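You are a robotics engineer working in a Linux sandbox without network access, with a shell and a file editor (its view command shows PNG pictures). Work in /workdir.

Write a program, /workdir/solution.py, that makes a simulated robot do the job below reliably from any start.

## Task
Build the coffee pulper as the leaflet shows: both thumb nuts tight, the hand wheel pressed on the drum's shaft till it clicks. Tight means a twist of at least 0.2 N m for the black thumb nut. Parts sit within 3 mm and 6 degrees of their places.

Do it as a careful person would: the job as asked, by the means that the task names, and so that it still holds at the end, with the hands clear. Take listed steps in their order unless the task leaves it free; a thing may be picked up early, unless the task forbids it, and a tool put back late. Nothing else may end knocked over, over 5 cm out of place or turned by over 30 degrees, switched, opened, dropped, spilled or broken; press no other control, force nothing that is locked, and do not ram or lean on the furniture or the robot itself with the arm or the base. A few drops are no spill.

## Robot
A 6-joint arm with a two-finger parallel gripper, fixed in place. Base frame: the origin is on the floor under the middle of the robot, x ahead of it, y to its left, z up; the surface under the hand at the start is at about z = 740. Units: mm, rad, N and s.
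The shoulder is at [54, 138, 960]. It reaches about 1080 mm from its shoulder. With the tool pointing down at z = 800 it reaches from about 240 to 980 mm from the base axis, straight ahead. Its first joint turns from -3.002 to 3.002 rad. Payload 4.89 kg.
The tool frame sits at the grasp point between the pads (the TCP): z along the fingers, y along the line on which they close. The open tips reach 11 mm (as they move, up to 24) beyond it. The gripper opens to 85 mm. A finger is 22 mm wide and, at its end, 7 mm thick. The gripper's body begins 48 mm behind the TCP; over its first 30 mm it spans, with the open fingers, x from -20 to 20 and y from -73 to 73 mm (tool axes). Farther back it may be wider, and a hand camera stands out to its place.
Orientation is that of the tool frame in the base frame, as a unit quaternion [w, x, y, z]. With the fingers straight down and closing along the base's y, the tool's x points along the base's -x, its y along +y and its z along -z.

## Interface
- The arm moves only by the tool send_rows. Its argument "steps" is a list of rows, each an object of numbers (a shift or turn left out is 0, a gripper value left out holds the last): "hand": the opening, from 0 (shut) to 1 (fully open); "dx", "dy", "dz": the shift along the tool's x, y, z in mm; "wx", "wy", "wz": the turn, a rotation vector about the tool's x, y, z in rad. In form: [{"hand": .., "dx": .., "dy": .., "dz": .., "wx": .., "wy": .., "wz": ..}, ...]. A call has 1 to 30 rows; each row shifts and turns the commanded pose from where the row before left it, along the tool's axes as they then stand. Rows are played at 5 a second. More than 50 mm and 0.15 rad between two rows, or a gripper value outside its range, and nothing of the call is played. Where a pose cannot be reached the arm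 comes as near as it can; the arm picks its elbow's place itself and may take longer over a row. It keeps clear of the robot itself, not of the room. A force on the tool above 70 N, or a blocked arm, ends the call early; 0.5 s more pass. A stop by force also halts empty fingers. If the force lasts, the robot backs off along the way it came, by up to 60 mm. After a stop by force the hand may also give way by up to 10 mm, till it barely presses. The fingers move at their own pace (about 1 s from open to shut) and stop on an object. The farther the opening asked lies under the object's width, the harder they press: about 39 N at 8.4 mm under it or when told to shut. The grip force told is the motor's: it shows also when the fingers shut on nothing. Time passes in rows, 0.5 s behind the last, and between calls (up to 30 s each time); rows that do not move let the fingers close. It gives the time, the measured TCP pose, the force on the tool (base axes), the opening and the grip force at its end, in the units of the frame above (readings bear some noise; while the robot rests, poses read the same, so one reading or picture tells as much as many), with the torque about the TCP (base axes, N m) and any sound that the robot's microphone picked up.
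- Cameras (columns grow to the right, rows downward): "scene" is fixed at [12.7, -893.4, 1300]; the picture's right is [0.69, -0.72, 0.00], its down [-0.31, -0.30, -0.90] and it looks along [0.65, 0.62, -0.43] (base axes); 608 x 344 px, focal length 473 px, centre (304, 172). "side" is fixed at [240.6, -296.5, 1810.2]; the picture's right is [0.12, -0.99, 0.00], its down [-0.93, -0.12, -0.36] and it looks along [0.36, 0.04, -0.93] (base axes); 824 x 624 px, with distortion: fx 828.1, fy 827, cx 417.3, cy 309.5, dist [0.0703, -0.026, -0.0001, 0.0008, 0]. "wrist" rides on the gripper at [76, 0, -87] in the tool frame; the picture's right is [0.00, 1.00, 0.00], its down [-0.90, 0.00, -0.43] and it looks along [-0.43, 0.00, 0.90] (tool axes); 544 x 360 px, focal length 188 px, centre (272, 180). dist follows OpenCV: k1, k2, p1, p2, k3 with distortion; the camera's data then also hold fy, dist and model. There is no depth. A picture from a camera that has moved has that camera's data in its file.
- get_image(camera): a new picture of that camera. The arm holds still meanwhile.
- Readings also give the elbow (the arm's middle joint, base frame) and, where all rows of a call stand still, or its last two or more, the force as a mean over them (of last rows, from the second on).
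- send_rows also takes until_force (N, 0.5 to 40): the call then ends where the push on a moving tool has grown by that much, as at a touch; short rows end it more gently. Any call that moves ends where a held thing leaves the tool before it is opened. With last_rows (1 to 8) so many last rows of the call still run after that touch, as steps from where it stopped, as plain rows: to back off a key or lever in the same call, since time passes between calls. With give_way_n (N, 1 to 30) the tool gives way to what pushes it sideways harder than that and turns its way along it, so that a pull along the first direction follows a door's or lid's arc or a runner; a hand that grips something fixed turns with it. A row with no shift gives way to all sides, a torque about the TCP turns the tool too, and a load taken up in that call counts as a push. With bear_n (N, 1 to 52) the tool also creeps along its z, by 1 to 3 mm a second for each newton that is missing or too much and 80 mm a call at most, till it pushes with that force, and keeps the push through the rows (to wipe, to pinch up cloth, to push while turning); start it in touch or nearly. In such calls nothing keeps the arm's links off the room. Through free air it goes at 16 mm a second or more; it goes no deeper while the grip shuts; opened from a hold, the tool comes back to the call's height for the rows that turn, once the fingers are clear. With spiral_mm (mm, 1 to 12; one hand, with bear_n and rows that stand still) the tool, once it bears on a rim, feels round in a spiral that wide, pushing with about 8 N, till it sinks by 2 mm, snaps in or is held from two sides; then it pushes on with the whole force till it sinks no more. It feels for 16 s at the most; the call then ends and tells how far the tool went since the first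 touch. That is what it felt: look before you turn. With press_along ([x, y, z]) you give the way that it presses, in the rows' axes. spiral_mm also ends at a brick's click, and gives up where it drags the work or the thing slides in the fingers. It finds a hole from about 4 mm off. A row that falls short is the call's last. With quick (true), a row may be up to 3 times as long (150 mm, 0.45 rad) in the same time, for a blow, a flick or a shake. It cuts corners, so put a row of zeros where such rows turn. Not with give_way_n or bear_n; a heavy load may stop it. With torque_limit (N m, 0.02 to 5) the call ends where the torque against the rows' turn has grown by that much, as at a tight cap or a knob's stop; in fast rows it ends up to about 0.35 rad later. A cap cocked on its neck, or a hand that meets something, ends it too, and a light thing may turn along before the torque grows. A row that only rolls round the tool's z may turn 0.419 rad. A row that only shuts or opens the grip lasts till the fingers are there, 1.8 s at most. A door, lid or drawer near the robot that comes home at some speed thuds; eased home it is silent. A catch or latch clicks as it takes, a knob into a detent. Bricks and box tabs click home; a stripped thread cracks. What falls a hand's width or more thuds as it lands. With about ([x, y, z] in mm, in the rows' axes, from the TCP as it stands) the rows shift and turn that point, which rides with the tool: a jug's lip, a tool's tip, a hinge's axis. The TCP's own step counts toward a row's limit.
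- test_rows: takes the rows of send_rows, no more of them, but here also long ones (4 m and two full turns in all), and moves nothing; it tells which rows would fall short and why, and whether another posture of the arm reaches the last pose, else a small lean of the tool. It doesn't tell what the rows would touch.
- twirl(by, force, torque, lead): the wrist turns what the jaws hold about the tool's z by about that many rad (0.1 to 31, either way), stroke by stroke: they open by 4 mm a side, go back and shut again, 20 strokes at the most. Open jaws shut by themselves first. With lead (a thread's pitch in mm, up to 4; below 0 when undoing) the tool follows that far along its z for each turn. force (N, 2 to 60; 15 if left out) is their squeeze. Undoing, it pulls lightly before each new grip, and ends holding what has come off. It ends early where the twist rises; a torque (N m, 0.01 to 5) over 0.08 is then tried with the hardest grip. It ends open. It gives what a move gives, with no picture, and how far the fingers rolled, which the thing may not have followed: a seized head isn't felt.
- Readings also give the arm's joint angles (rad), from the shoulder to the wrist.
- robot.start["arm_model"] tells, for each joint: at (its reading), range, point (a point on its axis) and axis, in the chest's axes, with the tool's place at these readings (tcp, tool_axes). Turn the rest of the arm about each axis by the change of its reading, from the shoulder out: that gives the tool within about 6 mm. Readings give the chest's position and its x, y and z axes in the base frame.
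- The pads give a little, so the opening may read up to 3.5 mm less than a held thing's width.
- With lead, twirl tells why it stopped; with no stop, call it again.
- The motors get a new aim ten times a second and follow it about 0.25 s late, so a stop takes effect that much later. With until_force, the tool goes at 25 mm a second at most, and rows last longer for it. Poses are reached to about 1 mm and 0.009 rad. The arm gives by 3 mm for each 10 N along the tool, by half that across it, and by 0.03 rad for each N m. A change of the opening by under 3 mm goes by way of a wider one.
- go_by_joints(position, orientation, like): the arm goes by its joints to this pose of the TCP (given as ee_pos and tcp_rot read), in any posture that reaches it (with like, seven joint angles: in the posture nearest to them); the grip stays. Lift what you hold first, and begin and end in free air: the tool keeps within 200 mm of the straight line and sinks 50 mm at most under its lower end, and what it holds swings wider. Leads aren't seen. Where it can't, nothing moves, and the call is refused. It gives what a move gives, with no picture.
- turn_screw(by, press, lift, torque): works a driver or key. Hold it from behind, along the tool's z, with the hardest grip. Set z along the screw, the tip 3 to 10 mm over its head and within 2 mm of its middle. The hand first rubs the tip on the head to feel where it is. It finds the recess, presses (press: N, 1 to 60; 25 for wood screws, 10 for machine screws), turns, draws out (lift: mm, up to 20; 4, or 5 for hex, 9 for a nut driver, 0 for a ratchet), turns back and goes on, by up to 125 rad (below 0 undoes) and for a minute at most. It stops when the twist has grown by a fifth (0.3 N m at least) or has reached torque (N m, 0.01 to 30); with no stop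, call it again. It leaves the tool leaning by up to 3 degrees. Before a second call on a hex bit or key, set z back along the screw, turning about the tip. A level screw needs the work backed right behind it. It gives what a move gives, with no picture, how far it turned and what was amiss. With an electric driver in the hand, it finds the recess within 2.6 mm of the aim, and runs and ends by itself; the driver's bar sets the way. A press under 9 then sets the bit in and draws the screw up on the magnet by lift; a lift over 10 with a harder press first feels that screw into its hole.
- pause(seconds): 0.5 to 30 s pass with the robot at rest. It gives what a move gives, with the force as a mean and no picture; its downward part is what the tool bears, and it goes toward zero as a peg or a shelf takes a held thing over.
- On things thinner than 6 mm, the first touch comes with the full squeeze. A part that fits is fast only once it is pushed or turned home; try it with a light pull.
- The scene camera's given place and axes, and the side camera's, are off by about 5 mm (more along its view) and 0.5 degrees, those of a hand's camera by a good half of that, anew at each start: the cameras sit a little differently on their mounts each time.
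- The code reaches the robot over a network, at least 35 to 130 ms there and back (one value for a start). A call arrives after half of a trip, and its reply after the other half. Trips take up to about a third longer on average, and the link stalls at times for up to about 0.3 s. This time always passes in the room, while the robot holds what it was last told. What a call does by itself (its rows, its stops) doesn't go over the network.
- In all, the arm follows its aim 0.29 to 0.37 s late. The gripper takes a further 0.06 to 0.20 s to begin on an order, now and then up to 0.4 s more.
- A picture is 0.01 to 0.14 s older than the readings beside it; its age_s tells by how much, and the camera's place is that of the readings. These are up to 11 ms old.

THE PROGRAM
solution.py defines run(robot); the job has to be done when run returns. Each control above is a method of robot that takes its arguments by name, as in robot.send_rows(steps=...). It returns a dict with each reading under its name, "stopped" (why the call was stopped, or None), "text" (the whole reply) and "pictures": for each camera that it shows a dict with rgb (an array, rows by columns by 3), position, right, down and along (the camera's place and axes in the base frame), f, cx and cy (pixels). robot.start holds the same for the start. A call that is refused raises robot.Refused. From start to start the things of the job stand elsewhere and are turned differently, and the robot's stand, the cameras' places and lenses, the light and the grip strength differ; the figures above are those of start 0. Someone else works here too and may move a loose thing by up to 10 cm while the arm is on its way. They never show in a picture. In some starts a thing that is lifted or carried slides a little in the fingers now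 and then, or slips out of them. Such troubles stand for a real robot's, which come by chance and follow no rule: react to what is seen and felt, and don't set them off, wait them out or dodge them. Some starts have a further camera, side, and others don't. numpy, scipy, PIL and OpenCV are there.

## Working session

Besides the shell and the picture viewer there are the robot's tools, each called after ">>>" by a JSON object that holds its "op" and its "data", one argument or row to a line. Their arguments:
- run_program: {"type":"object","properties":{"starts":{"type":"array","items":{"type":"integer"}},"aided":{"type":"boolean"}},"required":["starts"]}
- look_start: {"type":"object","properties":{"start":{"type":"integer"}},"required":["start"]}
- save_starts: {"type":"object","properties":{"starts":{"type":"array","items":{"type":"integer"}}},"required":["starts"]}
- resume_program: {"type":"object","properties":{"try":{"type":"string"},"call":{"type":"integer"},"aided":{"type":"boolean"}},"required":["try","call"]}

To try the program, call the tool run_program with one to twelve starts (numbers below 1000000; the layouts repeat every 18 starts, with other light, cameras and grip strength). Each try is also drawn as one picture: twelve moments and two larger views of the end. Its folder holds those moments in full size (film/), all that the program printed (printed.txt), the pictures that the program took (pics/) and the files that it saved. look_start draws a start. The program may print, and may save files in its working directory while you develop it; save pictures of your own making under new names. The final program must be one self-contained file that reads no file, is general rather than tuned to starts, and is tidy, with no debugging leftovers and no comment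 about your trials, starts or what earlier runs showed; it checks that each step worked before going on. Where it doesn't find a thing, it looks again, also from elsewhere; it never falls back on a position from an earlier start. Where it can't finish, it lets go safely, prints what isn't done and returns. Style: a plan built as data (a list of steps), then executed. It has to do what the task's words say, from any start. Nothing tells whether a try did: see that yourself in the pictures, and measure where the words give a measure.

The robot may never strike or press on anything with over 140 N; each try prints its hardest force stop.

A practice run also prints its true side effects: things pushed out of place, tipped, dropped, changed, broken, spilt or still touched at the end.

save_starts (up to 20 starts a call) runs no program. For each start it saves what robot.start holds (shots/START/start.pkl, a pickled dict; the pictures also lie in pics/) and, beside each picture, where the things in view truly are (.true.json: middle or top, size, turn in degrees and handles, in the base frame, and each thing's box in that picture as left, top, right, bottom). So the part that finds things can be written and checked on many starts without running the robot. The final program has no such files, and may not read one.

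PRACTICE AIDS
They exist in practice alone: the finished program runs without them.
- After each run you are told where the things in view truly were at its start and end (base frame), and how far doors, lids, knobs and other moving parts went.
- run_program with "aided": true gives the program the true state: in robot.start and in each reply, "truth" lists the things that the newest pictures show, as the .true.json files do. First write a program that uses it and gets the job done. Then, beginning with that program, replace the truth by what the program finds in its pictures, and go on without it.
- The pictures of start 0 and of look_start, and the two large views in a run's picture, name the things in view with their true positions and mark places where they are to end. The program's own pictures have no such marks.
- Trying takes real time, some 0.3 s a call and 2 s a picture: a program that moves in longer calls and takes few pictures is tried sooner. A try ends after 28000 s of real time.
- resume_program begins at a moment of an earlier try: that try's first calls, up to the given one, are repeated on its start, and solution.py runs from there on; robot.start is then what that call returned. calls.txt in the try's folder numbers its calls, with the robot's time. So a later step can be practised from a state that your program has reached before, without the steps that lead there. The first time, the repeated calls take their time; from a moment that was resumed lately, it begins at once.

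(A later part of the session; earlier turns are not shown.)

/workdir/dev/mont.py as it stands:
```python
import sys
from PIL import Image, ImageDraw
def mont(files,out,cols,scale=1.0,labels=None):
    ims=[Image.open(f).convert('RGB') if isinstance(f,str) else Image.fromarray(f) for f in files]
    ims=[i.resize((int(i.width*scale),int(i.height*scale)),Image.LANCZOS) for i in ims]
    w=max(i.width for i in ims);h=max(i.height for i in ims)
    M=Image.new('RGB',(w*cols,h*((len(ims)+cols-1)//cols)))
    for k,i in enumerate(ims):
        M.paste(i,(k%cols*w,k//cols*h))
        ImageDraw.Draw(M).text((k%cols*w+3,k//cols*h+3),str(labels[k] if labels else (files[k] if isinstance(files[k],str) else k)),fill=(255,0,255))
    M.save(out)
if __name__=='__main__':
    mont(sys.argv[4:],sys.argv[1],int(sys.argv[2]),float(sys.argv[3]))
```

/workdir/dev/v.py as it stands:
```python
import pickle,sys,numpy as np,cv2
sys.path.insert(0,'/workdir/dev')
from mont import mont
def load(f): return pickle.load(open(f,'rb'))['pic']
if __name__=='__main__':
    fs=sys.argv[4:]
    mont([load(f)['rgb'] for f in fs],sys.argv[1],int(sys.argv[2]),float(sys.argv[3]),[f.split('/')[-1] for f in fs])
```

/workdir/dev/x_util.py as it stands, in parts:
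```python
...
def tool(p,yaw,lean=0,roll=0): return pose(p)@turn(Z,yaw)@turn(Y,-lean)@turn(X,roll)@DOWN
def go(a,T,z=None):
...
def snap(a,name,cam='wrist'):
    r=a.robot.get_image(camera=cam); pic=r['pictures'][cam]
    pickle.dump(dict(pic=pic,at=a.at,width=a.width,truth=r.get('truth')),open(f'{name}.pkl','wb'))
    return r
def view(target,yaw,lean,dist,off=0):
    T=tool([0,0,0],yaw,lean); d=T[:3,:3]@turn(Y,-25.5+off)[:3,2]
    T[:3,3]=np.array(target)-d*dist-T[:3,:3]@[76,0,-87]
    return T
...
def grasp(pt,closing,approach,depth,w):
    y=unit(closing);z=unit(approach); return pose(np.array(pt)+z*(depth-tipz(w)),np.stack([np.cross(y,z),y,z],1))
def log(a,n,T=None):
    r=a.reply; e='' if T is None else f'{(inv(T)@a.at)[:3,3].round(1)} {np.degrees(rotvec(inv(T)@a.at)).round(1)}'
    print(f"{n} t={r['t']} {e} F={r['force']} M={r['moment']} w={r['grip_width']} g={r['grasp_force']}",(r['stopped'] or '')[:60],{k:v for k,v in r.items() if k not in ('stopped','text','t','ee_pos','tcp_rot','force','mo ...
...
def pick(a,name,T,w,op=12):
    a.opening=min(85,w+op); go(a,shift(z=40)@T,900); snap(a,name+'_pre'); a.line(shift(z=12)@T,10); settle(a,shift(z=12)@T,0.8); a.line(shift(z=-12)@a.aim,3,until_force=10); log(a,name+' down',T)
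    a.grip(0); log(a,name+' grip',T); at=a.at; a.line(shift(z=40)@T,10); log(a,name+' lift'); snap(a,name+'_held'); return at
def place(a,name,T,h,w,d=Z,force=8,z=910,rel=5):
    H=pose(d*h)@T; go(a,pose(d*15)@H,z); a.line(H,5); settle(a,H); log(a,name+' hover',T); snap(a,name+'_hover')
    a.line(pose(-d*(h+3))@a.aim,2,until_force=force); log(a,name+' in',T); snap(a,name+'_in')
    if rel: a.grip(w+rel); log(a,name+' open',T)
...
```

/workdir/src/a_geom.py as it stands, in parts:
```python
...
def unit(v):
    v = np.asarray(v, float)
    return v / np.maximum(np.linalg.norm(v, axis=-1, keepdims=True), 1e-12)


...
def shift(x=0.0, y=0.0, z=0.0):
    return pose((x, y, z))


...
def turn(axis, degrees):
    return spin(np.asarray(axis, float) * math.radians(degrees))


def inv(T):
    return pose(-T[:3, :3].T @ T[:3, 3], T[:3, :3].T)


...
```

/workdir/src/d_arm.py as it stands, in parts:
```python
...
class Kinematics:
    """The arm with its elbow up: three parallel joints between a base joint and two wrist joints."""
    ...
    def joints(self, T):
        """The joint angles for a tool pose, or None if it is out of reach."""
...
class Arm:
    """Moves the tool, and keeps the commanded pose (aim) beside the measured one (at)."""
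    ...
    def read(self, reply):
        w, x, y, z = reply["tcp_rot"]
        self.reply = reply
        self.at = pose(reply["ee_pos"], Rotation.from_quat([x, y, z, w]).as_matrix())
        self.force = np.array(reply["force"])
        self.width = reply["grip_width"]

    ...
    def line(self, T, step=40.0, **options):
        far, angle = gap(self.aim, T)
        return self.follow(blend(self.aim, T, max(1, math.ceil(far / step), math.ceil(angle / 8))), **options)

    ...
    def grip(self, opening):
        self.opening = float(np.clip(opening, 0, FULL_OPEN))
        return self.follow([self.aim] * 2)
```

>>> {"op": "run_program", "data": {
  "starts": [24,25,26,27,28,29,30,31,32,33,34,35],
  "aided": true
}}

```text
start 24: the program ran to its end; ended at 24 s after 24 calls; force stops 0; side effects: none; picture: runs/012_start24/film.png
truly, at the start (base frame, mm): pulper frame middle [721.0, -37.0, 799.0], turned -3.0 degrees; copper drum middle [681.0, 193.0, 777.0], turned -172.0 degrees; breast plate middle [767.0, 211.0, 785.0], turned -82.0 degrees; bean chute middle [586.0, 176.0, 769.0], turned -82.0 degrees; bearing cap middle [572.0, -413.0, 752.0], turned -115.0 degrees; bearing cap middle [559.0, -480.0, 746.0], turned 169.0 degrees; cherry hopper middle [807.0, -255.0, 778.0], turned -166.0 degrees; black thumb nut middle [555.0, -343.0, 752.0], turned 118.0 degrees; black thumb nut middle [644.0, -193.0, 752.0], turned 16.0 degrees; hand wheel middle [712.0, -417.0, 775.0], turned -91.0 degrees; left coffee pulper parts board middle [672.0, 198.0, 753.0], turned -82.0 degrees
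truly, at the end (base frame, mm): pulper frame middle [721.0, -37.0, 799.0], turned -3.0 degrees; copper drum middle [681.0, 193.0, 777.0], turned -172.0 degrees; breast plate middle [767.0, 211.0, 785.0], turned -82.0 degrees; bean chute middle [586.0, 176.0, 769.0], turned -82.0 degrees; bearing cap middle [572.0, -413.0, 752.0], turned -115.0 degrees; bearing cap middle [559.0, -480.0, 746.0], turned 169.0 degrees; cherry hopper middle [807.0, -255.0, 778.0], turned -166.0 degrees; black thumb nut middle [555.0, -343.0, 752.0], turned 118.0 degrees; black thumb nut middle [644.0, -193.0, 752.0], turned 16.0 degrees; hand wheel middle [712.0, -417.0, 775.0], turned -91.0 degrees; yellow face cloth middle [756.0, 413.0, 760.0], its own corners [[658.0, 427.0, 743.0], [735.0, 355.0, 743.0], [929.0, 432.0, 743.0], [725.0, 523.0, 745.0]], 34% lying open; left coffee pulper parts board middle [672.0, 198.0, 753.0], turned -82.0 degrees

start 25: the program ran to its end; ended at 26 s after 24 calls; force stops 0; side effects: none; picture: runs/012_start25/film.png
truly, at the start (base frame, mm): pulper frame middle [585.0, 460.0, 799.0], turned 135.0 degrees; copper drum middle [454.0, 649.0, 777.0], turned -137.0 degrees; breast plate middle [514.0, 713.0, 785.0], turned -47.0 degrees; bean chute middle [386.0, 581.0, 769.0], turned -47.0 degrees; bearing cap middle [576.0, 149.0, 746.0], turned 167.0 degrees; bearing cap middle [573.0, 244.0, 746.0], turned 178.0 degrees; cherry hopper middle [840.0, 343.0, 778.0], turned -45.0 degrees; black thumb nut middle [743.0, 478.0, 752.0], turned 49.0 degrees; black thumb nut middle [796.0, 449.0, 752.0], turned 152.0 degrees; hand wheel middle [795.0, 207.0, 775.0], turned -144.0 degrees
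truly, at the end (base frame, mm): pulper frame middle [585.0, 460.0, 799.0], turned 135.0 degrees; copper drum middle [454.0, 649.0, 777.0], turned -137.0 degrees; breast plate middle [514.0, 713.0, 785.0], turned -47.0 degrees; bean chute middle [386.0, 581.0, 769.0], turned -47.0 degrees; bearing cap middle [576.0, 149.0, 746.0], turned 167.0 degrees; bearing cap middle [573.0, 244.0, 746.0], turned 178.0 degrees; cherry hopper middle [840.0, 343.0, 778.0], turned -45.0 degrees; black thumb nut middle [743.0, 478.0, 752.0], turned 49.0 degrees; black thumb nut middle [796.0, 449.0, 752.0], turned 152.0 degrees; hand wheel middle [795.0, 207.0, 775.0], turned -144.0 degrees; right coffee pulper parts board middle [831.0, 258.0, 744.0], turned -45.0 degrees; red sock middle [988.0, 136.0, 748.0], its own corners (two of the hem, then the upper outer ends) [[865.0, 58.0, 752.0], [1031.0, 85.0, 748.0], [1087.0, 251.0, 751.0], [1032.0, 265.0, 756.0]], the middle of its top edge [965.0, 118.0, 746.0], 100% lying open; red sock middle [985.0, 138.0, 742.0], its own corners (two of the hem, then the upper outer ends) [[862.0, 60.0, 744.0], [1029.0, 87.0, 742.0], [1085.0, 254.0, 743.0], [1027.0, 270.0, 745.0]], the middle of its top edge [962.0, 121.0, 741.0], 100% lying open

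start 26: the program ran to its end; ended at 26 s after 24 calls; force stops 0; side effects: none; picture: runs/012_start26/film.png
truly, at the start (base frame, mm): pulper frame middle [453.0, 481.0, 799.0], turned 110.0 degrees; copper drum middle [351.0, 752.0, 777.0], turned -148.0 degrees; breast plate middle [422.0, 804.0, 785.0], turned -58.0 degrees; bean chute middle [271.0, 697.0, 769.0], turned -58.0 degrees; bearing cap middle [700.0, 243.0, 752.0], turned -73.0 degrees; bearing cap middle [833.0, 376.0, 755.0], turned -64.0 degrees; cherry hopper middle [769.0, 487.0, 778.0], turned -49.0 degrees; black thumb nut middle [763.0, 352.0, 761.0], turned -3.0 degrees; black thumb nut middle [610.0, 265.0, 752.0], turned -50.0 degrees; hand wheel middle [638.0, 396.0, 775.0], turned 148.0 degrees
truly, at the end (base frame, mm): pulper frame middle [453.0, 481.0, 799.0], turned 110.0 degrees; copper drum middle [351.0, 752.0, 777.0], turned -148.0 degrees; breast plate middle [422.0, 804.0, 785.0], turned -58.0 degrees; bean chute middle [271.0, 697.0, 769.0], turned -58.0 degrees; bearing cap middle [700.0, 243.0, 752.0], turned -73.0 degrees; bearing cap middle [833.0, 376.0, 755.0], turned -64.0 degrees; cherry hopper middle [769.0, 487.0, 778.0], turned -49.0 degrees; black thumb nut middle [763.0, 352.0, 761.0], turned -3.0 degrees; black thumb nut middle [610.0, 265.0, 752.0], turned -50.0 degrees; hand wheel middle [638.0, 396.0, 775.0], turned 148.0 degrees; right coffee pulper parts board middle [755.0, 402.0, 744.0], turned -49.0 degrees; red sock middle [917.0, 277.0, 748.0], its own corners (two of the hem, then the upper outer ends) [[794.0, 200.0, 752.0], [960.0, 227.0, 748.0], [1016.0, 393.0, 751.0], [962.0, 407.0, 756.0]], the middle of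 its top edge [895.0, 260.0, 746.0], 100% lying open; red sock middle [914.0, 280.0, 742.0], its own corners (two of the hem, then the upper outer ends) [[791.0, 202.0, 744.0], [958.0, 229.0, 742.0], [1014.0, 396.0, 743.0], [957.0, 411.0, 745.0]], the middle of its top edge [892.0, 263.0, 741.0], 100% lying open

start 27: the program ran to its end; ended at 25 s after 24 calls; force stops 0; side effects: none; picture: runs/012_start27/film.png
truly, at the start (base frame, mm): pulper frame middle [668.0, -270.0, 799.0], turned -74.0 degrees; copper drum middle [631.0, -33.0, 777.0], turned 180.0 degrees; breast plate middle [718.0, -27.0, 785.0], turned -90.0 degrees; bean chute middle [534.0, -36.0, 769.0], turned -90.0 degrees; bearing cap middle [446.0, -516.0, 746.0], turned -52.0 degrees; bearing cap middle [378.0, -375.0, 746.0], turned -69.0 degrees; cherry hopper middle [686.0, -501.0, 778.0], turned -90.0 degrees; black thumb nut middle [514.0, -381.0, 752.0], turned -174.0 degrees; black thumb nut middle [746.0, -407.0, 752.0], turned 162.0 degrees; hand wheel middle [554.0, -500.0, 775.0], turned -90.0 degrees
truly, at the end (base frame, mm): pulper frame middle [668.0, -270.0, 799.0], turned -74.0 degrees; copper drum middle [631.0, -33.0, 777.0], turned 180.0 degrees; breast plate middle [718.0, -27.0, 785.0], turned -90.0 degrees; bean chute middle [534.0, -36.0, 769.0], turned -90.0 degrees; bearing cap middle [446.0, -516.0, 746.0], turned -52.0 degrees; bearing cap middle [378.0, -375.0, 746.0], turned -69.0 degrees; cherry hopper middle [686.0, -501.0, 778.0], turned -90.0 degrees; black thumb nut middle [514.0, -381.0, 752.0], turned -174.0 degrees; black thumb nut middle [746.0, -407.0, 752.0], turned 162.0 degrees; hand wheel middle [554.0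, -500.0, 775.0], turned -90.0 degrees; right coffee pulper parts board middle [620.0, -555.0, 744.0], turned -90.0 degrees; red sock middle [645.0, -753.0, 748.0], its own corners (two of the hem, then the upper outer ends) [[503.0, -721.0, 752.0], [639.0, -819.0, 748.0], [796.0, -741.0, 751.0], [768.0, -692.0, 756.0]], the middle of its top edge [616.0, -749.0, 746.0], 100% lying open; red sock middle [645.0, -749.0, 742.0], its own corners (two of the hem, then the upper outer ends) [[502.0, -717.0, 744.0], [639.0, -816.0, 742.0], [797.0, -738.0, 743.0], [767.0, -686.0, 745.0]], the middle of its top edge [616.0, -745.0, 741.0], 100% lying open

start 28: the program ran to its end; ended at 24 s after 24 calls; force stops 0; side effects: none; picture: runs/012_start28/film.png
truly, at the start (base frame, mm): pulper frame middle [517.0, 1.0, 799.0], turned -162.0 degrees; copper drum middle [623.0, 229.0, 777.0], turned 178.0 degrees; breast plate middle [710.0, 232.0, 785.0], turned -92.0 degrees; bean chute middle [526.0, 229.0, 769.0], turned -92.0 degrees; bearing cap middle [842.0, -348.0, 746.0], turned -36.0 degrees; bearing cap middle [527.0, -390.0, 752.0], turned -153.0 degrees; cherry hopper middle [736.0, -251.0, 778.0], turned -90.0 degrees; black thumb nut middle [618.0, -289.0, 761.0], turned 148.0 degrees; black thumb nut middle [699.0, -386.0, 761.0], turned -153.0 degrees; hand wheel middle [592.0, -183.0, 775.0], turned 93.0 degrees; left coffee pulper parts board middle [614.0, 236.0, 753.0], turned -92.0 degrees; coffee pulper leaflet middle [922.0, -37.0, 873.0], turned -92.0 degrees
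truly, at the end (base frame, mm): pulper frame middle [517.0, 1.0, 799.0], turned -162.0 degrees; copper drum middle [623.0, 229.0, 777.0], turned 178.0 degrees; breast plate middle [710.0, 232.0, 785.0], turned -92.0 degrees; bean chute middle [526.0, 229.0, 769.0], turned -92.0 degrees; bearing cap middle [842.0, -348.0, 746.0], turned -36.0 degrees; bearing cap middle [527.0, -390.0, 752.0], turned -153.0 degrees; cherry hopper middle [736.0, -251.0, 778.0], turned -90.0 degrees; black thumb nut middle [618.0, -289.0, 761.0], turned 148.0 degrees; black thumb nut middle [699.0, -386.0, 761.0], turned -153.0 degrees; hand wheel middle [592.0, -183.0, 775.0], turned 93.0 degrees; yellow face cloth middle [706.0, 463.0, 760.0], its own corners [[608.0, 477.0, 743.0], [685.0, 405.0, 743.0], [879.0, 482.0, 743.0], [675.0, 573.0, 745.0]], 34% lying open; left coffee pulper parts board middle [614.0, 236.0, 753.0], turned -92.0 degrees

start 29: the program ran to its end; ended at 28 s after 24 calls; force stops 0; side effects: none; picture: runs/012_start29/film.png
truly, at the start (base frame, mm): pulper frame middle [755.0, -422.0, 799.0], turned 74.0 degrees; copper drum middle [913.0, -206.0, 777.0], turned 137.0 degrees; breast plate middle [981.0, -261.0, 785.0], turned -133.0 degrees; bean chute middle [840.0, -143.0, 769.0], turned -133.0 degrees; bearing cap middle [518.0, -353.0, 746.0], turned -139.0 degrees; bearing cap middle [712.0, -582.0, 746.0], turned 70.0 degrees; cherry hopper middle [626.0, -627.0, 778.0], turned -135.0 degrees; black thumb nut middle [617.0, -792.0, 752.0], turned 6.0 degrees; black thumb nut middle [553.0, -570.0, 761.0], turned 4.0 degrees; hand wheel middle [402.0, -514.0, 771.0], turned -79.0 degrees; right coffee pulper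 parts board middle [541.0, -619.0, 744.0], turned -135.0 degrees
truly, at the end (base frame, mm): pulper frame middle [755.0, -422.0, 799.0], turned 74.0 degrees; copper drum middle [913.0, -206.0, 777.0], turned 137.0 degrees; breast plate middle [981.0, -261.0, 785.0], turned -133.0 degrees; bean chute middle [840.0, -143.0, 769.0], turned -133.0 degrees; bearing cap middle [518.0, -353.0, 746.0], turned -139.0 degrees; bearing cap middle [712.0, -582.0, 746.0], turned 70.0 degrees; cherry hopper middle [626.0, -627.0, 778.0], turned -135.0 degrees; black thumb nut middle [617.0, -792.0, 752.0], turned 6.0 degrees; black thumb nut middle [553.0, -570.0, 761.0], turned 4.0 degrees; hand wheel middle [402.0, -514.0, 771.0], turned -79.0 degrees; right coffee pulper parts board middle [541.0, -619.0, 744.0], turned -135.0 degrees; red sock middle [419.0, -776.0, 748.0], its own corners (two of the hem, then the upper outer ends) [[341.0, -653.0, 752.0], [368.0, -819.0, 748.0], [534.0, -874.0, 751.0], [548.0, -820.0, 756.0]], the middle of its top edge [401.0, -753.0, 746.0], 100% lying open; red sock middle [421.0, -773.0, 742.0], its own corners (two of the hem, then the upper outer ends) [[343.0, -649.0, 744.0], [370.0, -817.0, 742.0], [537.0, -873.0, 743.0], [553.0, -815.0, 745.0]], the middle of its top edge [404.0, -750.0, 741.0], 100% lying open

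start 30: the program ran to its end; ended at 25 s after 24 calls; force stops 0; side effects: none; picture: runs/012_start30/film.png
truly, at the start (base frame, mm): pulper frame middle [352.0, 458.0, 799.0], turned -139.0 degrees; copper drum middle [262.0, 770.0, 777.0], turned -139.0 degrees; breast plate middle [324.0, 832.0, 785.0], turned -49.0 degrees; bean chute middle [192.0, 703.0, 769.0], turned -49.0 degrees; bearing cap middle [787.0, 479.0, 746.0], turned 34.0 degrees; bearing cap middle [624.0, 306.0, 755.0], turned -60.0 degrees; cherry hopper middle [628.0, 485.0, 778.0], turned -45.0 degrees; black thumb nut middle [646.0, 371.0, 761.0], turned -39.0 degrees; black thumb nut middle [695.0, 351.0, 761.0], turned -67.0 degrees; hand wheel middle [476.0, 584.0, 766.0], turned 105.0 degrees; left coffee pulper parts board middle [252.0, 768.0, 753.0], turned -49.0 degrees
truly, at the end (base frame, mm): pulper frame middle [352.0, 458.0, 799.0], turned -139.0 degrees; copper drum middle [262.0, 770.0, 777.0], turned -139.0 degrees; breast plate middle [324.0, 832.0, 785.0], turned -49.0 degrees; bean chute middle [192.0, 703.0, 769.0], turned -49.0 degrees; bearing cap middle [787.0, 479.0, 746.0], turned 34.0 degrees; bearing cap middle [624.0, 306.0, 755.0], turned -60.0 degrees; cherry hopper middle [628.0, 485.0, 778.0], turned -45.0 degrees; black thumb nut middle [646.0, 371.0, 761.0], turned -39.0 degrees; black thumb nut middle [695.0, 351.0, 761.0], turned -67.0 degrees; hand wheel middle [476.0, 584.0, 766.0], turned 105.0 degrees; left coffee pulper parts board middle [252.0, 768.0, 753.0], turned -49.0 degrees; yellow face cloth middle [101.0, 968.0, 760.0], its own corners [[22.0, 909.0, 743.0], [127.0, 912.0, 743.0], [210.0, 1103.0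, 743.0], [1.0, 1024.0, 745.0]], 34% lying open

start 31: the program ran to its end; ended at 25 s after 24 calls; force stops 0; side effects: none; picture: runs/012_start31/film.png
truly, at the start (base frame, mm): pulper frame middle [646.0, 241.0, 799.0], turned 125.0 degrees; copper drum middle [749.0, 492.0, 777.0], turned 178.0 degrees; breast plate middle [836.0, 494.0, 785.0], turned -92.0 degrees; bean chute middle [652.0, 491.0, 769.0], turned -92.0 degrees; bearing cap middle [947.0, -56.0, 746.0], turned 135.0 degrees; bearing cap middle [599.0, -27.0, 746.0], turned 148.0 degrees; cherry hopper middle [851.0, 83.0, 776.0], turned 81.0 degrees; black thumb nut middle [817.0, -160.0, 761.0], turned 31.0 degrees; black thumb nut middle [1036.0, -113.0, 752.0], turned 168.0 degrees; hand wheel middle [704.0, 0.0, 775.0], turned -90.0 degrees
truly, at the end (base frame, mm): pulper frame middle [646.0, 241.0, 799.0], turned 125.0 degrees; copper drum middle [749.0, 492.0, 777.0], turned 178.0 degrees; breast plate middle [836.0, 494.0, 785.0], turned -92.0 degrees; bean chute middle [652.0, 491.0, 769.0], turned -92.0 degrees; bearing cap middle [947.0, -56.0, 746.0], turned 135.0 degrees; bearing cap middle [599.0, -27.0, 746.0], turned 148.0 degrees; cherry hopper middle [851.0, 83.0, 776.0], turned 81.0 degrees; black thumb nut middle [817.0, -160.0, 761.0], turned 31.0 degrees; black thumb nut middle [1036.0, -113.0, 752.0], turned 168.0 degrees; hand wheel middle [704.0, 0.0, 775.0], turned -90.0 degrees; right coffee pulper parts board middle [770.0, -55.0, 744.0], turned -90.0 degrees; red sock middle [795.0, -253.0, 748.0], its own corners (two of the hem, then the upper outer ends) [[653.0, -221.0, 752.0], [789.0, -319.0, 748.0], [946.0, -241.0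, 751.0], [918.0, -193.0, 756.0]], the middle of its top edge [766.0, -249.0, 746.0], 100% lying open; red sock middle [794.0, -249.0, 742.0], its own corners (two of the hem, then the upper outer ends) [[652.0, -217.0, 744.0], [789.0, -316.0, 742.0], [947.0, -238.0, 743.0], [917.0, -186.0, 745.0]], the middle of its top edge [766.0, -245.0, 741.0], 100% lying open; coffee pulper leaflet middle [1038.0, 242.0, 873.0], turned -91.0 degrees

start 32: the program ran to its end; ended at 24 s after 24 calls; force stops 0; side effects: none; picture: runs/012_start32/film.png
truly, at the start (base frame, mm): pulper frame middle [581.0, -142.0, 799.0], turned 105.0 degrees; copper drum middle [683.0, 136.0, 777.0], turned 175.0 degrees; breast plate middle [771.0, 134.0, 785.0], turned -95.0 degrees; bean chute middle [587.0, 140.0, 769.0], turned -95.0 degrees; bearing cap middle [492.0, -417.0, 746.0], turned -94.0 degrees; bearing cap middle [762.0, -222.0, 746.0], turned 121.0 degrees; cherry hopper middle [736.0, -351.0, 778.0], turned -90.0 degrees; black thumb nut middle [554.0, -358.0, 761.0], turned 175.0 degrees; black thumb nut middle [761.0, -503.0, 761.0], turned 14.0 degrees; hand wheel middle [761.0, -58.0, 766.0], turned 88.0 degrees; left coffee pulper parts board middle [675.0, 142.0, 753.0], turned -95.0 degrees
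truly, at the end (base frame, mm): pulper frame middle [581.0, -142.0, 799.0], turned 105.0 degrees; copper drum middle [683.0, 136.0, 777.0], turned 175.0 degrees; breast plate middle [771.0, 134.0, 785.0], turned -95.0 degrees; bean chute middle [587.0, 140.0, 769.0], turned -95.0 degrees; bearing cap middle [492.0, -417.0, 746.0], turned -94.0 degrees; bearing cap middle [762.0, -222.0, 746.0], turned 121.0 degrees; cherry hopper middle [736.0, -351.0, 778.0], turned -90.0 degrees; black thumb nut middle [554.0, -358.0, 761.0], turned 175.0 degrees; black thumb nut middle [761.0, -503.0, 761.0], turned 14.0 degrees; hand wheel middle [761.0, -58.0, 766.0], turned 88.0 degrees; left coffee pulper parts board middle [675.0, 142.0, 753.0], turned -95.0 degrees; yellow face cloth middle [706.0, 363.0, 760.0], its own corners [[608.0, 377.0, 743.0], [685.0, 305.0, 743.0], [879.0, 382.0, 743.0], [675.0, 473.0, 745.0]], 34% lying open; coffee pulper leaflet middle [930.0, -161.0, 873.0], turned -90.0 degrees

start 33: the program ran to its end; ended at 27 s after 24 calls; force stops 0; side effects: none; picture: runs/012_start33/film.png
truly, at the start (base frame, mm): pulper frame middle [673.0, 76.0, 799.0], turned -1.0 degrees; copper drum middle [637.0, 334.0, 777.0], turned -176.0 degrees; breast plate middle [724.0, 346.0, 785.0], turned -86.0 degrees; bean chute middle [541.0, 322.0, 769.0], turned -86.0 degrees; bearing cap middle [497.0, -195.0, 746.0], turned 72.0 degrees; bearing cap middle [429.0, -101.0, 746.0], turned -71.0 degrees; cherry hopper middle [756.0, -138.0, 778.0], turned 163.0 degrees; black thumb nut middle [587.0, -262.0, 761.0], turned -14.0 degrees; black thumb nut middle [653.0, -287.0, 761.0], turned 177.0 degrees; hand wheel middle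 [599.0, -75.0, 774.0], turned 85.0 degrees
truly, at the end (base frame, mm): pulper frame middle [673.0, 76.0, 799.0], turned -1.0 degrees; copper drum middle [637.0, 334.0, 777.0], turned -176.0 degrees; breast plate middle [724.0, 346.0, 785.0], turned -86.0 degrees; bean chute middle [541.0, 322.0, 769.0], turned -86.0 degrees; bearing cap middle [497.0, -195.0, 746.0], turned 72.0 degrees; bearing cap middle [429.0, -101.0, 746.0], turned -71.0 degrees; cherry hopper middle [756.0, -138.0, 778.0], turned 163.0 degrees; black thumb nut middle [587.0, -262.0, 761.0], turned -14.0 degrees; black thumb nut middle [653.0, -287.0, 761.0], turned 177.0 degrees; hand wheel middle [599.0, -75.0, 774.0], turned 85.0 degrees; right coffee pulper parts board middle [670.0, -205.0, 744.0], turned -90.0 degrees; red sock middle [695.0, -403.0, 748.0], its own corners (two of the hem, then the upper outer ends) [[553.0, -371.0, 752.0], [689.0, -469.0, 748.0], [846.0, -391.0, 751.0], [818.0, -342.0, 756.0]], the middle of its top edge [666.0, -399.0, 746.0], 100% lying open; red sock middle [695.0, -399.0, 742.0], its own corners (two of the hem, then the upper outer ends) [[552.0, -367.0, 744.0], [689.0, -466.0, 742.0], [847.0, -388.0, 743.0], [817.0, -336.0, 745.0]], the middle of its top edge [666.0, -395.0, 741.0], 100% lying open; coffee pulper leaflet middle [940.0, 65.0, 873.0], turned -91.0 degrees

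start 34: the program ran to its end; ended at 26 s after 24 calls; force stops 0; side effects: none; picture: runs/012_start34/film.png
truly, at the start (base frame, mm): pulper frame middle [453.0, 568.0, 799.0], turned 34.0 degrees; copper drum middle [309.0, 742.0, 777.0], turned -139.0 degrees; breast plate middle [371.0, 804.0, 785.0], turned -49.0 degrees; bean chute middle [239.0, 676.0, 769.0], turned -49.0 degrees; bearing cap middle [806.0, 496.0, 746.0], turned 45.0 degrees; bearing cap middle [394.0, 370.0, 746.0], turned 169.0 degrees; cherry hopper middle [630.0, 484.0, 778.0], turned -43.0 degrees; black thumb nut middle [557.0, 222.0, 752.0], turned -137.0 degrees; black thumb nut middle [750.0, 405.0, 761.0], turned 21.0 degrees; hand wheel middle [534.0, 345.0, 775.0], turned 62.0 degrees
truly, at the end (base frame, mm): pulper frame middle [453.0, 568.0, 799.0], turned 34.0 degrees; copper drum middle [309.0, 742.0, 777.0], turned -139.0 degrees; breast plate middle [371.0, 804.0, 785.0], turned -49.0 degrees; bean chute middle [239.0, 676.0, 769.0], turned -49.0 degrees; bearing cap middle [806.0, 496.0, 746.0], turned 45.0 degrees; bearing cap middle [394.0, 370.0, 746.0], turned 169.0 degrees; cherry hopper middle [630.0, 484.0, 778.0], turned -43.0 degrees; black thumb nut middle [557.0, 222.0, 752.0], turned -137.0 degrees; black thumb nut middle [750.0, 405.0, 761.0], turned 21.0 degrees; hand wheel middle [534.0, 345.0, 775.0], turned 62.0 degrees; yellow face cloth middle [136.0, 933.0, 760.0], its own corners [[57.0, 873.0, 743.0], [162.0, 877.0, 743.0], [245.0, 1068.0, 743.0], [37.0, 989.0, 745.0]], 34% lying open; left coffee pulper parts board middle [299.0, 741.0, 753.0], turned -49.0 degrees

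start 35: the program ran to its end; ended at 28 s after 24 calls; force stops 0; side effects: none; picture: runs/012_start35/film.png
truly, at the start (base frame, mm): pulper frame middle [756.0, -89.0, 799.0], turned -96.0 degrees; copper drum middle [751.0, 152.0, 777.0], turned -180.0 degrees; breast plate middle [839.0, 159.0, 785.0], turned -90.0 degrees; bean chute middle [655.0, 148.0, 769.0], turned -90.0 degrees; bearing cap middle [590.0, -426.0, 746.0], turned 168.0 degrees; bearing cap middle [584.0, -216.0, 746.0], turned -63.0 degrees; cherry hopper middle [819.0, -424.0, 778.0], turned -150.0 degrees; black thumb nut middle [624.0, -458.0, 753.0], turned -108.0 degrees; black thumb nut middle [812.0, -232.0, 752.0], turned -21.0 degrees; hand wheel middle [628.0, -312.0, 774.0], turned 84.0 degrees; left coffee pulper parts board middle [743.0, 158.0, 753.0], turned -90.0 degrees; yellow face cloth middle [806.0, 363.0, 760.0], its own corners [[708.0, 377.0, 743.0], [785.0, 305.0, 743.0], [979.0, 382.0, 743.0], [775.0, 473.0, 745.0]], 34% lying open
truly, at the end (base frame, mm): pulper frame middle [756.0, -89.0, 799.0], turned -96.0 degrees; copper drum middle [751.0, 152.0, 777.0], turned -180.0 degrees; breast plate middle [839.0, 159.0, 785.0], turned -90.0 degrees; bean chute middle [655.0, 148.0, 769.0], turned -90.0 degrees; bearing cap middle [590.0, -426.0, 746.0], turned 168.0 degrees; bearing cap middle [584.0, -216.0, 746.0], turned -63.0 degrees; cherry hopper middle [819.0, -424.0, 778.0], turned -150.0 degrees; black thumb nut middle [624.0, -458.0, 753.0], turned -108.0 degrees; black thumb nut middle [812.0, -232.0, 752.0], turned -21.0 degrees; hand wheel middle [628.0, -312.0, 774.0], turned 84.0 degrees; yellow face cloth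 middle [806.0, 363.0, 760.0], its own corners [[708.0, 377.0, 743.0], [785.0, 305.0, 743.0], [979.0, 382.0, 743.0], [775.0, 473.0, 745.0]], 34% lying open; left coffee pulper parts board middle [743.0, 158.0, 753.0], turned -90.0 degrees
```

```bash
cd /workdir && ls runs && cat > dev/truth.py <<'E'
import json,glob,pickle
def truth(layout):
    th={}
    fs=[json.load(open(f))['things'] for f in glob.glob(f'/workdir/shots/{layout}/pics/*.true.json')]
    for f in glob.glob(f'/workdir/runs/01[12]_start{layout+18}/s?.pkl'):
        t=pickle.load(open(f,'rb'))['truth']; fs.append(t['things'] if isinstance(t,dict) else t)
    for ts in fs:
        for t in ts:
            if 'yaw' in t and not any(n==t['name'] and sum(abs(a-b) for a,b in zip(c,t['centre']))<5 for n,c in th): th[(t['name'],tuple(t['centre']))]=t
    return list(th.values())
if __name__=='__main__':
    out={s:truth(s) for s in range(18)}; json.dump(out,open('/workdir/dev/truth.json','w'))
    for s in out: print(s,len(out[s]),[(t['name'].split()[-1],t['tilt']) for t in out[s] if t['tilt'] and 'drum' not in t['name']],[(t['centre'][:2],t['yaw']) for t in out[s] if 'leaf' in t['name']])
E
python dev/truth.py; cd runs/012_start29; python ../../dev/v.py ../../dev/m.png 3 1.0 s?.pkl
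```

```text
002_start0
003_start0
004_start0
005_start0
006_start0
007_start0
008_start0
009_start0
010_start0
011_start18
011_start19
011_start20
011_start21
011_start22
011_start23
012_start24
012_start25
012_start26
012_start27
012_start28
012_start29
012_start30
012_start31
012_start32
012_start33
012_start34
012_start35
0 13 [] [([927.0, -107.0], -88.0)]
1 13 [('cap', 15)] [([788.0, -693.0], -136.0)]
2 13 [] [([867.0, -590.0], -138.0)]
3 13 [] [([561.0, 783.0], -43.0)]
4 13 [('wheel', 9)] [([529.0, 890.0], -46.0)]
5 13 [] [([438.0, 873.0], -38.0)]
6 13 [('cap', 11)] [([988.0, -81.0], -90.0)]
7 13 [] [([790.0, 674.0], -43.0)]
8 13 [('cap', 11)] [([796.0, 748.0], -45.0)]
9 13 [] [([899.0, -255.0], -91.0)]
10 13 [('cap', 16), ('wheel', 11)] [([922.0, -37.0], -92.0)]
11 13 [('nut', 180), ('wheel', 6)] [([909.0, -632.0], -131.0)]
12 13 [] [([623.0, 792.0], -46.0)]
13 13 [('hopper', 8)] [([1038.0, 242.0], -91.0)]
14 13 [] [([930.0, -161.0], -90.0)]
15 13 [('wheel', 10)] [([940.0, 65.0], -91.0)]
16 13 [] [([647.0, 746.0], -45.0)]
17 13 [('nut', 90), ('wheel', 9)] [([1027.0, -127.0], -92.0)]
```

View /workdir/dev/m.png

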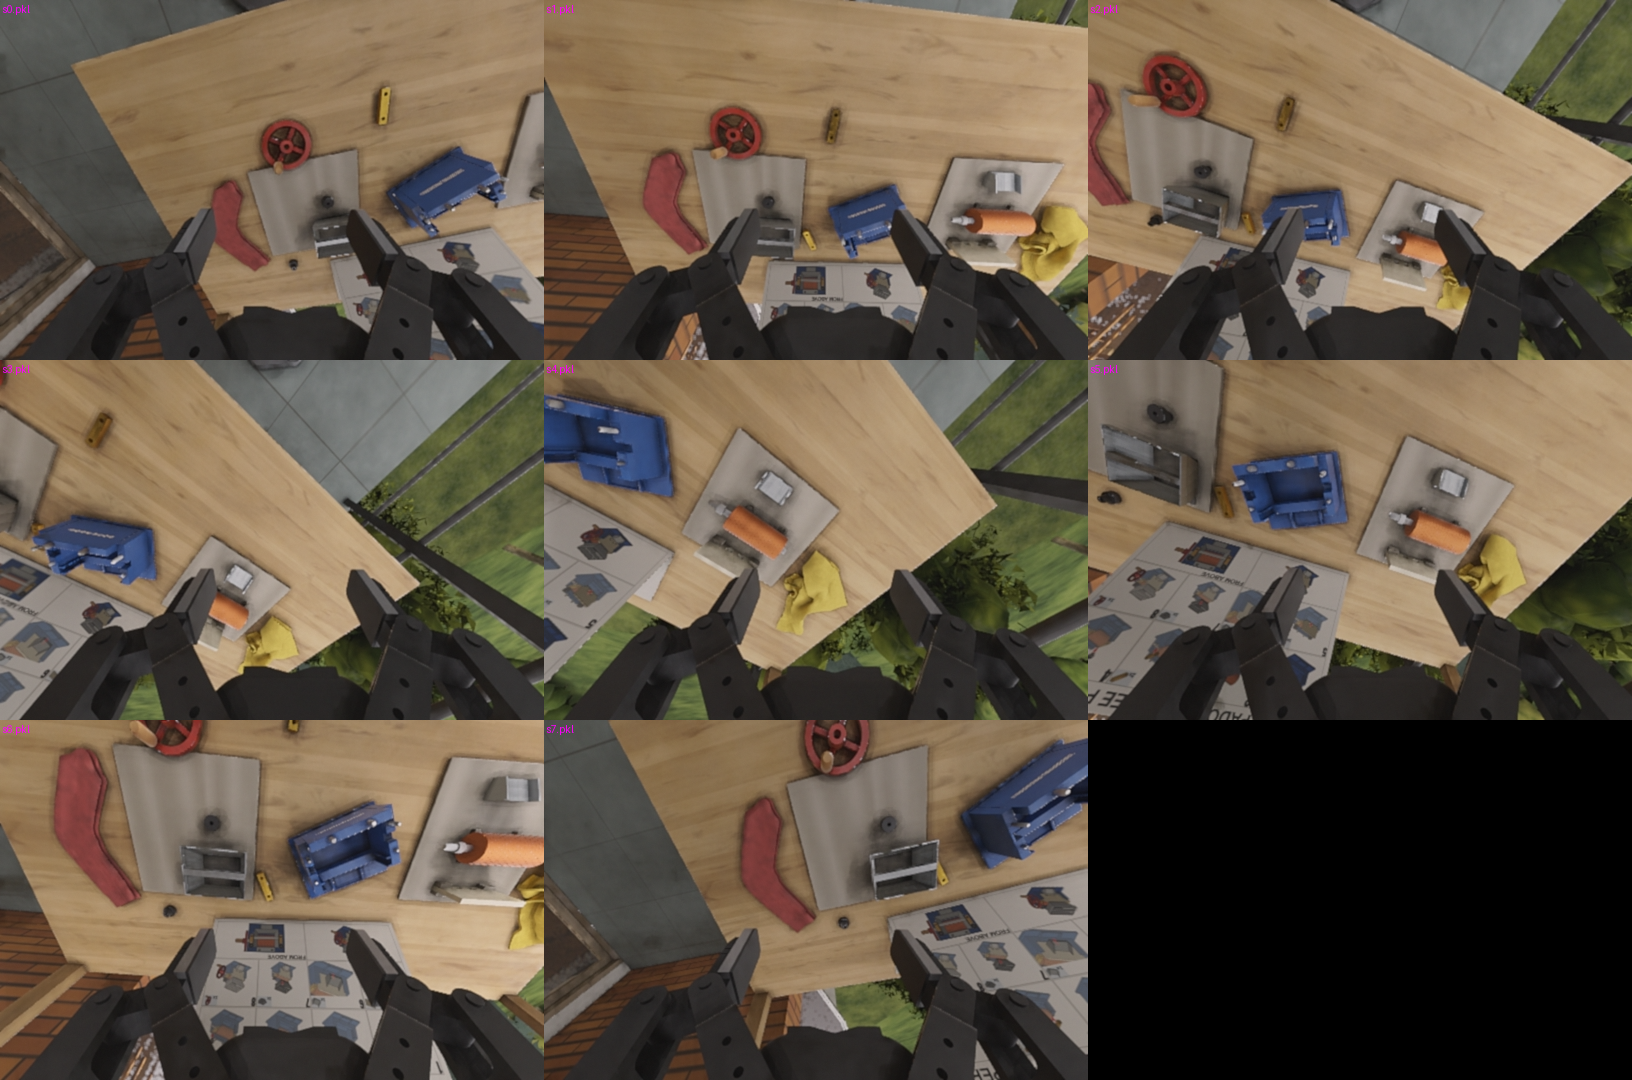

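```bash
cd /workdir
cat src/a_geom.py src/d_arm.py dev/x_util.py > solution.py; cat >> solution.py <<'E'

def tr(robot,n): print([(t['name'],t['centre'],t['yaw'],t['tilt'],t['foot_top_z']) for t in robot.get_image(camera='side').get('truth') if n in t['name']])
P0=shift(609.22,-444.64,749)@turn(Z,-92.69)
e=math.radians(42); GH=grasp([0,0,14],-Y,[math.cos(e),0,-math.sin(e)],-2,26)
def run(robot):
    a=Arm(robot); a.opening=a.width
    P=P0; G=grasp([0,0,20],unit([1,1,0]),-Z,11,26)
    if a.kin.joints(P@G) is None or a.kin.joints(P@turn(Z,92.69)@G) is None: G=grasp([0,0,20],-unit([1,1,0]),-Z,11,26)
    go(a,shift(z=100)@P@G,930); at=pick(a,'wheel',P@G,26,10); G[:3,3]=(inv(P)@at)[:3,3]; P=P@turn(Z,92.69); place(a,'wheeldown',P@G,5,26,z=800,rel=10); a.line(shift(z=70)@a.aim,10); tr(robot,'wheel')
    e=math.radians(28); ap=np.array([math.cos(e),0,-math.sin(e)]); G=grasp([43,0,34],Y,ap,2,18)
    if G[2,0]<0: G=grasp([43,0,34],-Y,ap,2,18)
    a.opening=36; assert go(a,P@G@shift(z=-50),900); a.line(P@G,4,until_force=10); a.grip(0); log(a,'w2 grip',P@G); G=inv(P)@a.at; a.line(shift(z=60)@a.aim,10)
    for k,(yaw,roll) in enumerate([(30,0)]):
        U=shift(640,-480,749+52)@turn(Z,yaw)@turn(Y,90)@turn(Z,roll)
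        place(a,'up',U@G,6,18,z=860,force=3,rel=10); tr(robot,'wheel'); snap(a,'up_open'); a.line(a.aim@shift(z=-70),6); tr(robot,'wheel'); snap(a,'up_out')
        robot.pause(seconds=5); tr(robot,'wheel')
        for j,y in enumerate((-100,-20,60)):
            go(a,view(U[:3,3],y,0,230),900); snap(a,f'up{j}')
        tr(robot,'wheel')
E
cat > /tmp/t.py <<'E'
exec(open('solution.py').read())
st=pickle.load(open('shots/0/start.pkl','rb')); k=Kinematics(st)
e=math.radians(28); ap=np.array([math.cos(e),0,-math.sin(e)]); G=grasp([43,0,34],Y,ap,2,18)
if G[2,0]<0: G=grasp([43,0,34],-Y,ap,2,18)
U=shift(640,-480,749+52)@turn(Z,30)@turn(Y,90); print(k.joints(U@G),k.joints(U@G@shift(z=-70)),(U@G).round(2))
E
python /tmp/t.py
```

```text
[-0.67382109  1.01380177  1.01791724  1.84024575  2.02323453  1.98816996] [-0.63672385  0.99295244  0.88441281  1.66838385  2.01585509  2.02852162] [[ 7.6000e-01  5.0000e-01 -4.1000e-01  6.7844e+02]
 [ 4.4000e-01 -8.7000e-01 -2.3000e-01 -4.5781e+02]
 [-4.7000e-01  0.0000e+00 -8.8000e-01  7.7753e+02]
 [ 0.0000e+00  0.0000e+00  0.0000e+00  1.0000e+00]]
```

>>> {"op": "resume_program", "data": {
  "try": "007_start0",
  "call": 62,
  "aided": true
}}

```text
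start 0: the program ran to its end; ended at 175 s after 49 calls; force stops 0; side effects: none; picture: runs/013_start0/film.png
truly, at the start (base frame, mm): pulper frame middle [569.0, -200.0, 799.0], turned 36.0 degrees; copper drum middle [651.0, 49.0, 777.0], turned -175.0 degrees; breast plate middle [738.0, 62.0, 785.0], turned -85.0 degrees; bean chute middle [556.0, 37.0, 769.0], turned -85.0 degrees; bearing cap middle [750.0, -260.0, 746.0], turned 38.0 degrees; bearing cap middle [627.0, -578.0, 755.0], turned -102.0 degrees; cherry hopper middle [767.0, -556.0, 778.0], turned 24.0 degrees; black thumb nut middle [517.0, -452.0, 752.0], turned 144.0 degrees; black thumb nut middle [539.0, -366.0, 752.0], turned 42.0 degrees; hand wheel middle [609.0, -446.0, 775.0], turned -93.0 degrees; left coffee pulper parts board middle [642.0, 54.0, 753.0], turned -85.0 degrees; yellow face cloth middle [706.0, 263.0, 760.0], its own corners [[608.0, 277.0, 743.0], [685.0, 205.0, 743.0], [879.0, 282.0, 743.0], [675.0, 373.0, 745.0]], 34% lying open
truly, at the end (base frame, mm): pulper frame middle [569.0, -200.0, 799.0], turned 36.0 degrees; copper drum middle [573.0, -174.0, 813.0], turned 126.0 degrees; breast plate middle [738.0, 62.0, 785.0], turned -85.0 degrees; bean chute middle [556.0, 37.0, 769.0], turned -85.0 degrees; bearing cap middle [612.0, -145.0, 826.0], turned -144.0 degrees; bearing cap middle [504.0, -225.0, 826.0], turned -144.0 degrees; cherry hopper middle [766.0, -556.0, 778.0], turned 24.0 degrees; black thumb nut middle [517.0, -452.0, 752.0], turned 144.0 degrees; black thumb nut middle [539.0, -366.0, 752.0], turned 42.0 degrees; hand wheel middle [591.0, -511.0, 775.0], turned 30.0 degrees; right coffee pulper parts board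 middle [672.0, -504.0, 744.0], turned -93.0 degrees; red sock middle [694.0, -703.0, 748.0], its own corners (two of the hem, then the upper outer ends) [[553.0, -671.0, 752.0], [689.0, -769.0, 748.0], [846.0, -691.0, 751.0], [818.0, -643.0, 756.0]], the middle of its top edge [666.0, -699.0, 746.0], 100% lying open; red sock middle [694.0, -699.0, 742.0], its own corners (two of the hem, then the upper outer ends) [[552.0, -667.0, 744.0], [689.0, -766.0, 742.0], [847.0, -688.0, 743.0], [817.0, -636.0, 745.0]], the middle of its top edge [666.0, -695.0, 741.0], 100% lying open
wheel down t=111.6 [-0.   0.5  0.3] [ 0.1  0.  -0. ] F=[-0.3, -0.2, 0.4] M=[0.02, 0.02, 0.01] w=36.4 g=0.1  
wheel grip t=113.3 [-0.   0.5  0.2] [ 0.  0. -0.] F=[-0.4, 0.1, -0.3] M=[0.06, 0.02, -0.03] w=26.0 g=38.8  {'mean force': [-0.05, -0.06, 0.07]}
wheel lift t=114.8  F=[0.3, -0.8, -0.8] M=[0.0, -0.03, 0.0] w=26.0 g=39.0  
wheeldown hover t=125.3 [ 0.  -0.4 -5.6] [ 0.   0.1 -0.2] F=[-0.2, -0.5, -0.8] M=[-0.01, 0.02, 0.0] w=26.0 g=39.0  
wheeldown in t=127.0 [-0.1 -1.2 -0. ] [ 0.   0.  -0.3] F=[0.8, 0.1, -0.8] M=[-0.04, 0.05, 0.01] w=26.0 g=38.9  
wheeldown open t=129.0 [ 0.  -1.2  0.1] [ 0.1 -0.  -0.2] F=[0.2, 0.5, 0.6] M=[-0.02, 0.01, 0.04] w=36.0 g=0.0  {'mean force': [-0.25, 0.16, 0.01]}
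[('hand wheel', [610.0, -446.0, 775.0], 0.0, 0, [749.0, 802.0])]
w2 grip t=142.2 [-1.1  1.2 -1.3] [-0.  -0.2 -0.2] F=[0.0, -0.7, 0.2] M=[-0.03, -0.02, 0.03] w=17.9 g=38.9  {'mean force': [-0.11, -0.23, 0.05]}
up hover t=153.1 [-2.4  0.2 -5.3] [-0.  -0.  -0.1] F=[-0.9, -0.2, -1.2] M=[-0.01, 0.0, 0.0] w=17.9 g=39.1  
up in t=154.6 [-1.6  0.5 -3.4] [-0.1  0.1 -0.2] F=[-0.7, -0.3, 0.9] M=[0.0, 0.0, 0.01] w=17.9 g=39.3 stopped in row 4: the force on the tool changed by as much a 
up open t=156.0 [-1.6  0.6 -3.4] [-0.1  0.1 -0.2] F=[-0.1, 1.0, 0.7] M=[-0.01, -0.03, -0.01] w=27.9 g=0.0  {'mean force': [0.11, -0.16, -0.15]}
[('hand wheel', [591.0, -511.0, 775.0], 30.0, 0, [749.0, 802.0])]
[('hand wheel', [591.0, -511.0, 775.0], 30.0, 0, [749.0, 802.0])]
[('hand wheel', [591.0, -511.0, 775.0], 30.0, 0, [749.0, 802.0])]
[('hand wheel', [591.0, -511.0, 775.0], 30.0, 0, [749.0, 802.0])]
```

```bash
cd /workdir
cd runs/006_start0; python - <<'E'
import sys,glob; sys.path.insert(0,'/workdir/dev')
from v import load,mont
import cv2
ims=[]
for f in sorted(glob.glob('plate*.pkl'))[:4]+sorted(glob.glob('../003_start0/plate*.pkl'))[:4]:
    ims.append(load(f)['rgb'][40:260,140:404][::-1,::-1].copy())
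for f in sorted(glob.glob('../002_start0/leaf*.pkl'))[:4]: ims.append(cv2.resize(load(f)['rgb'],(264,175),interpolation=cv2.INTER_AREA))
mont(ims,'/workdir/dev/m.png',4,1.6)
E
```

```text
(no output)
```

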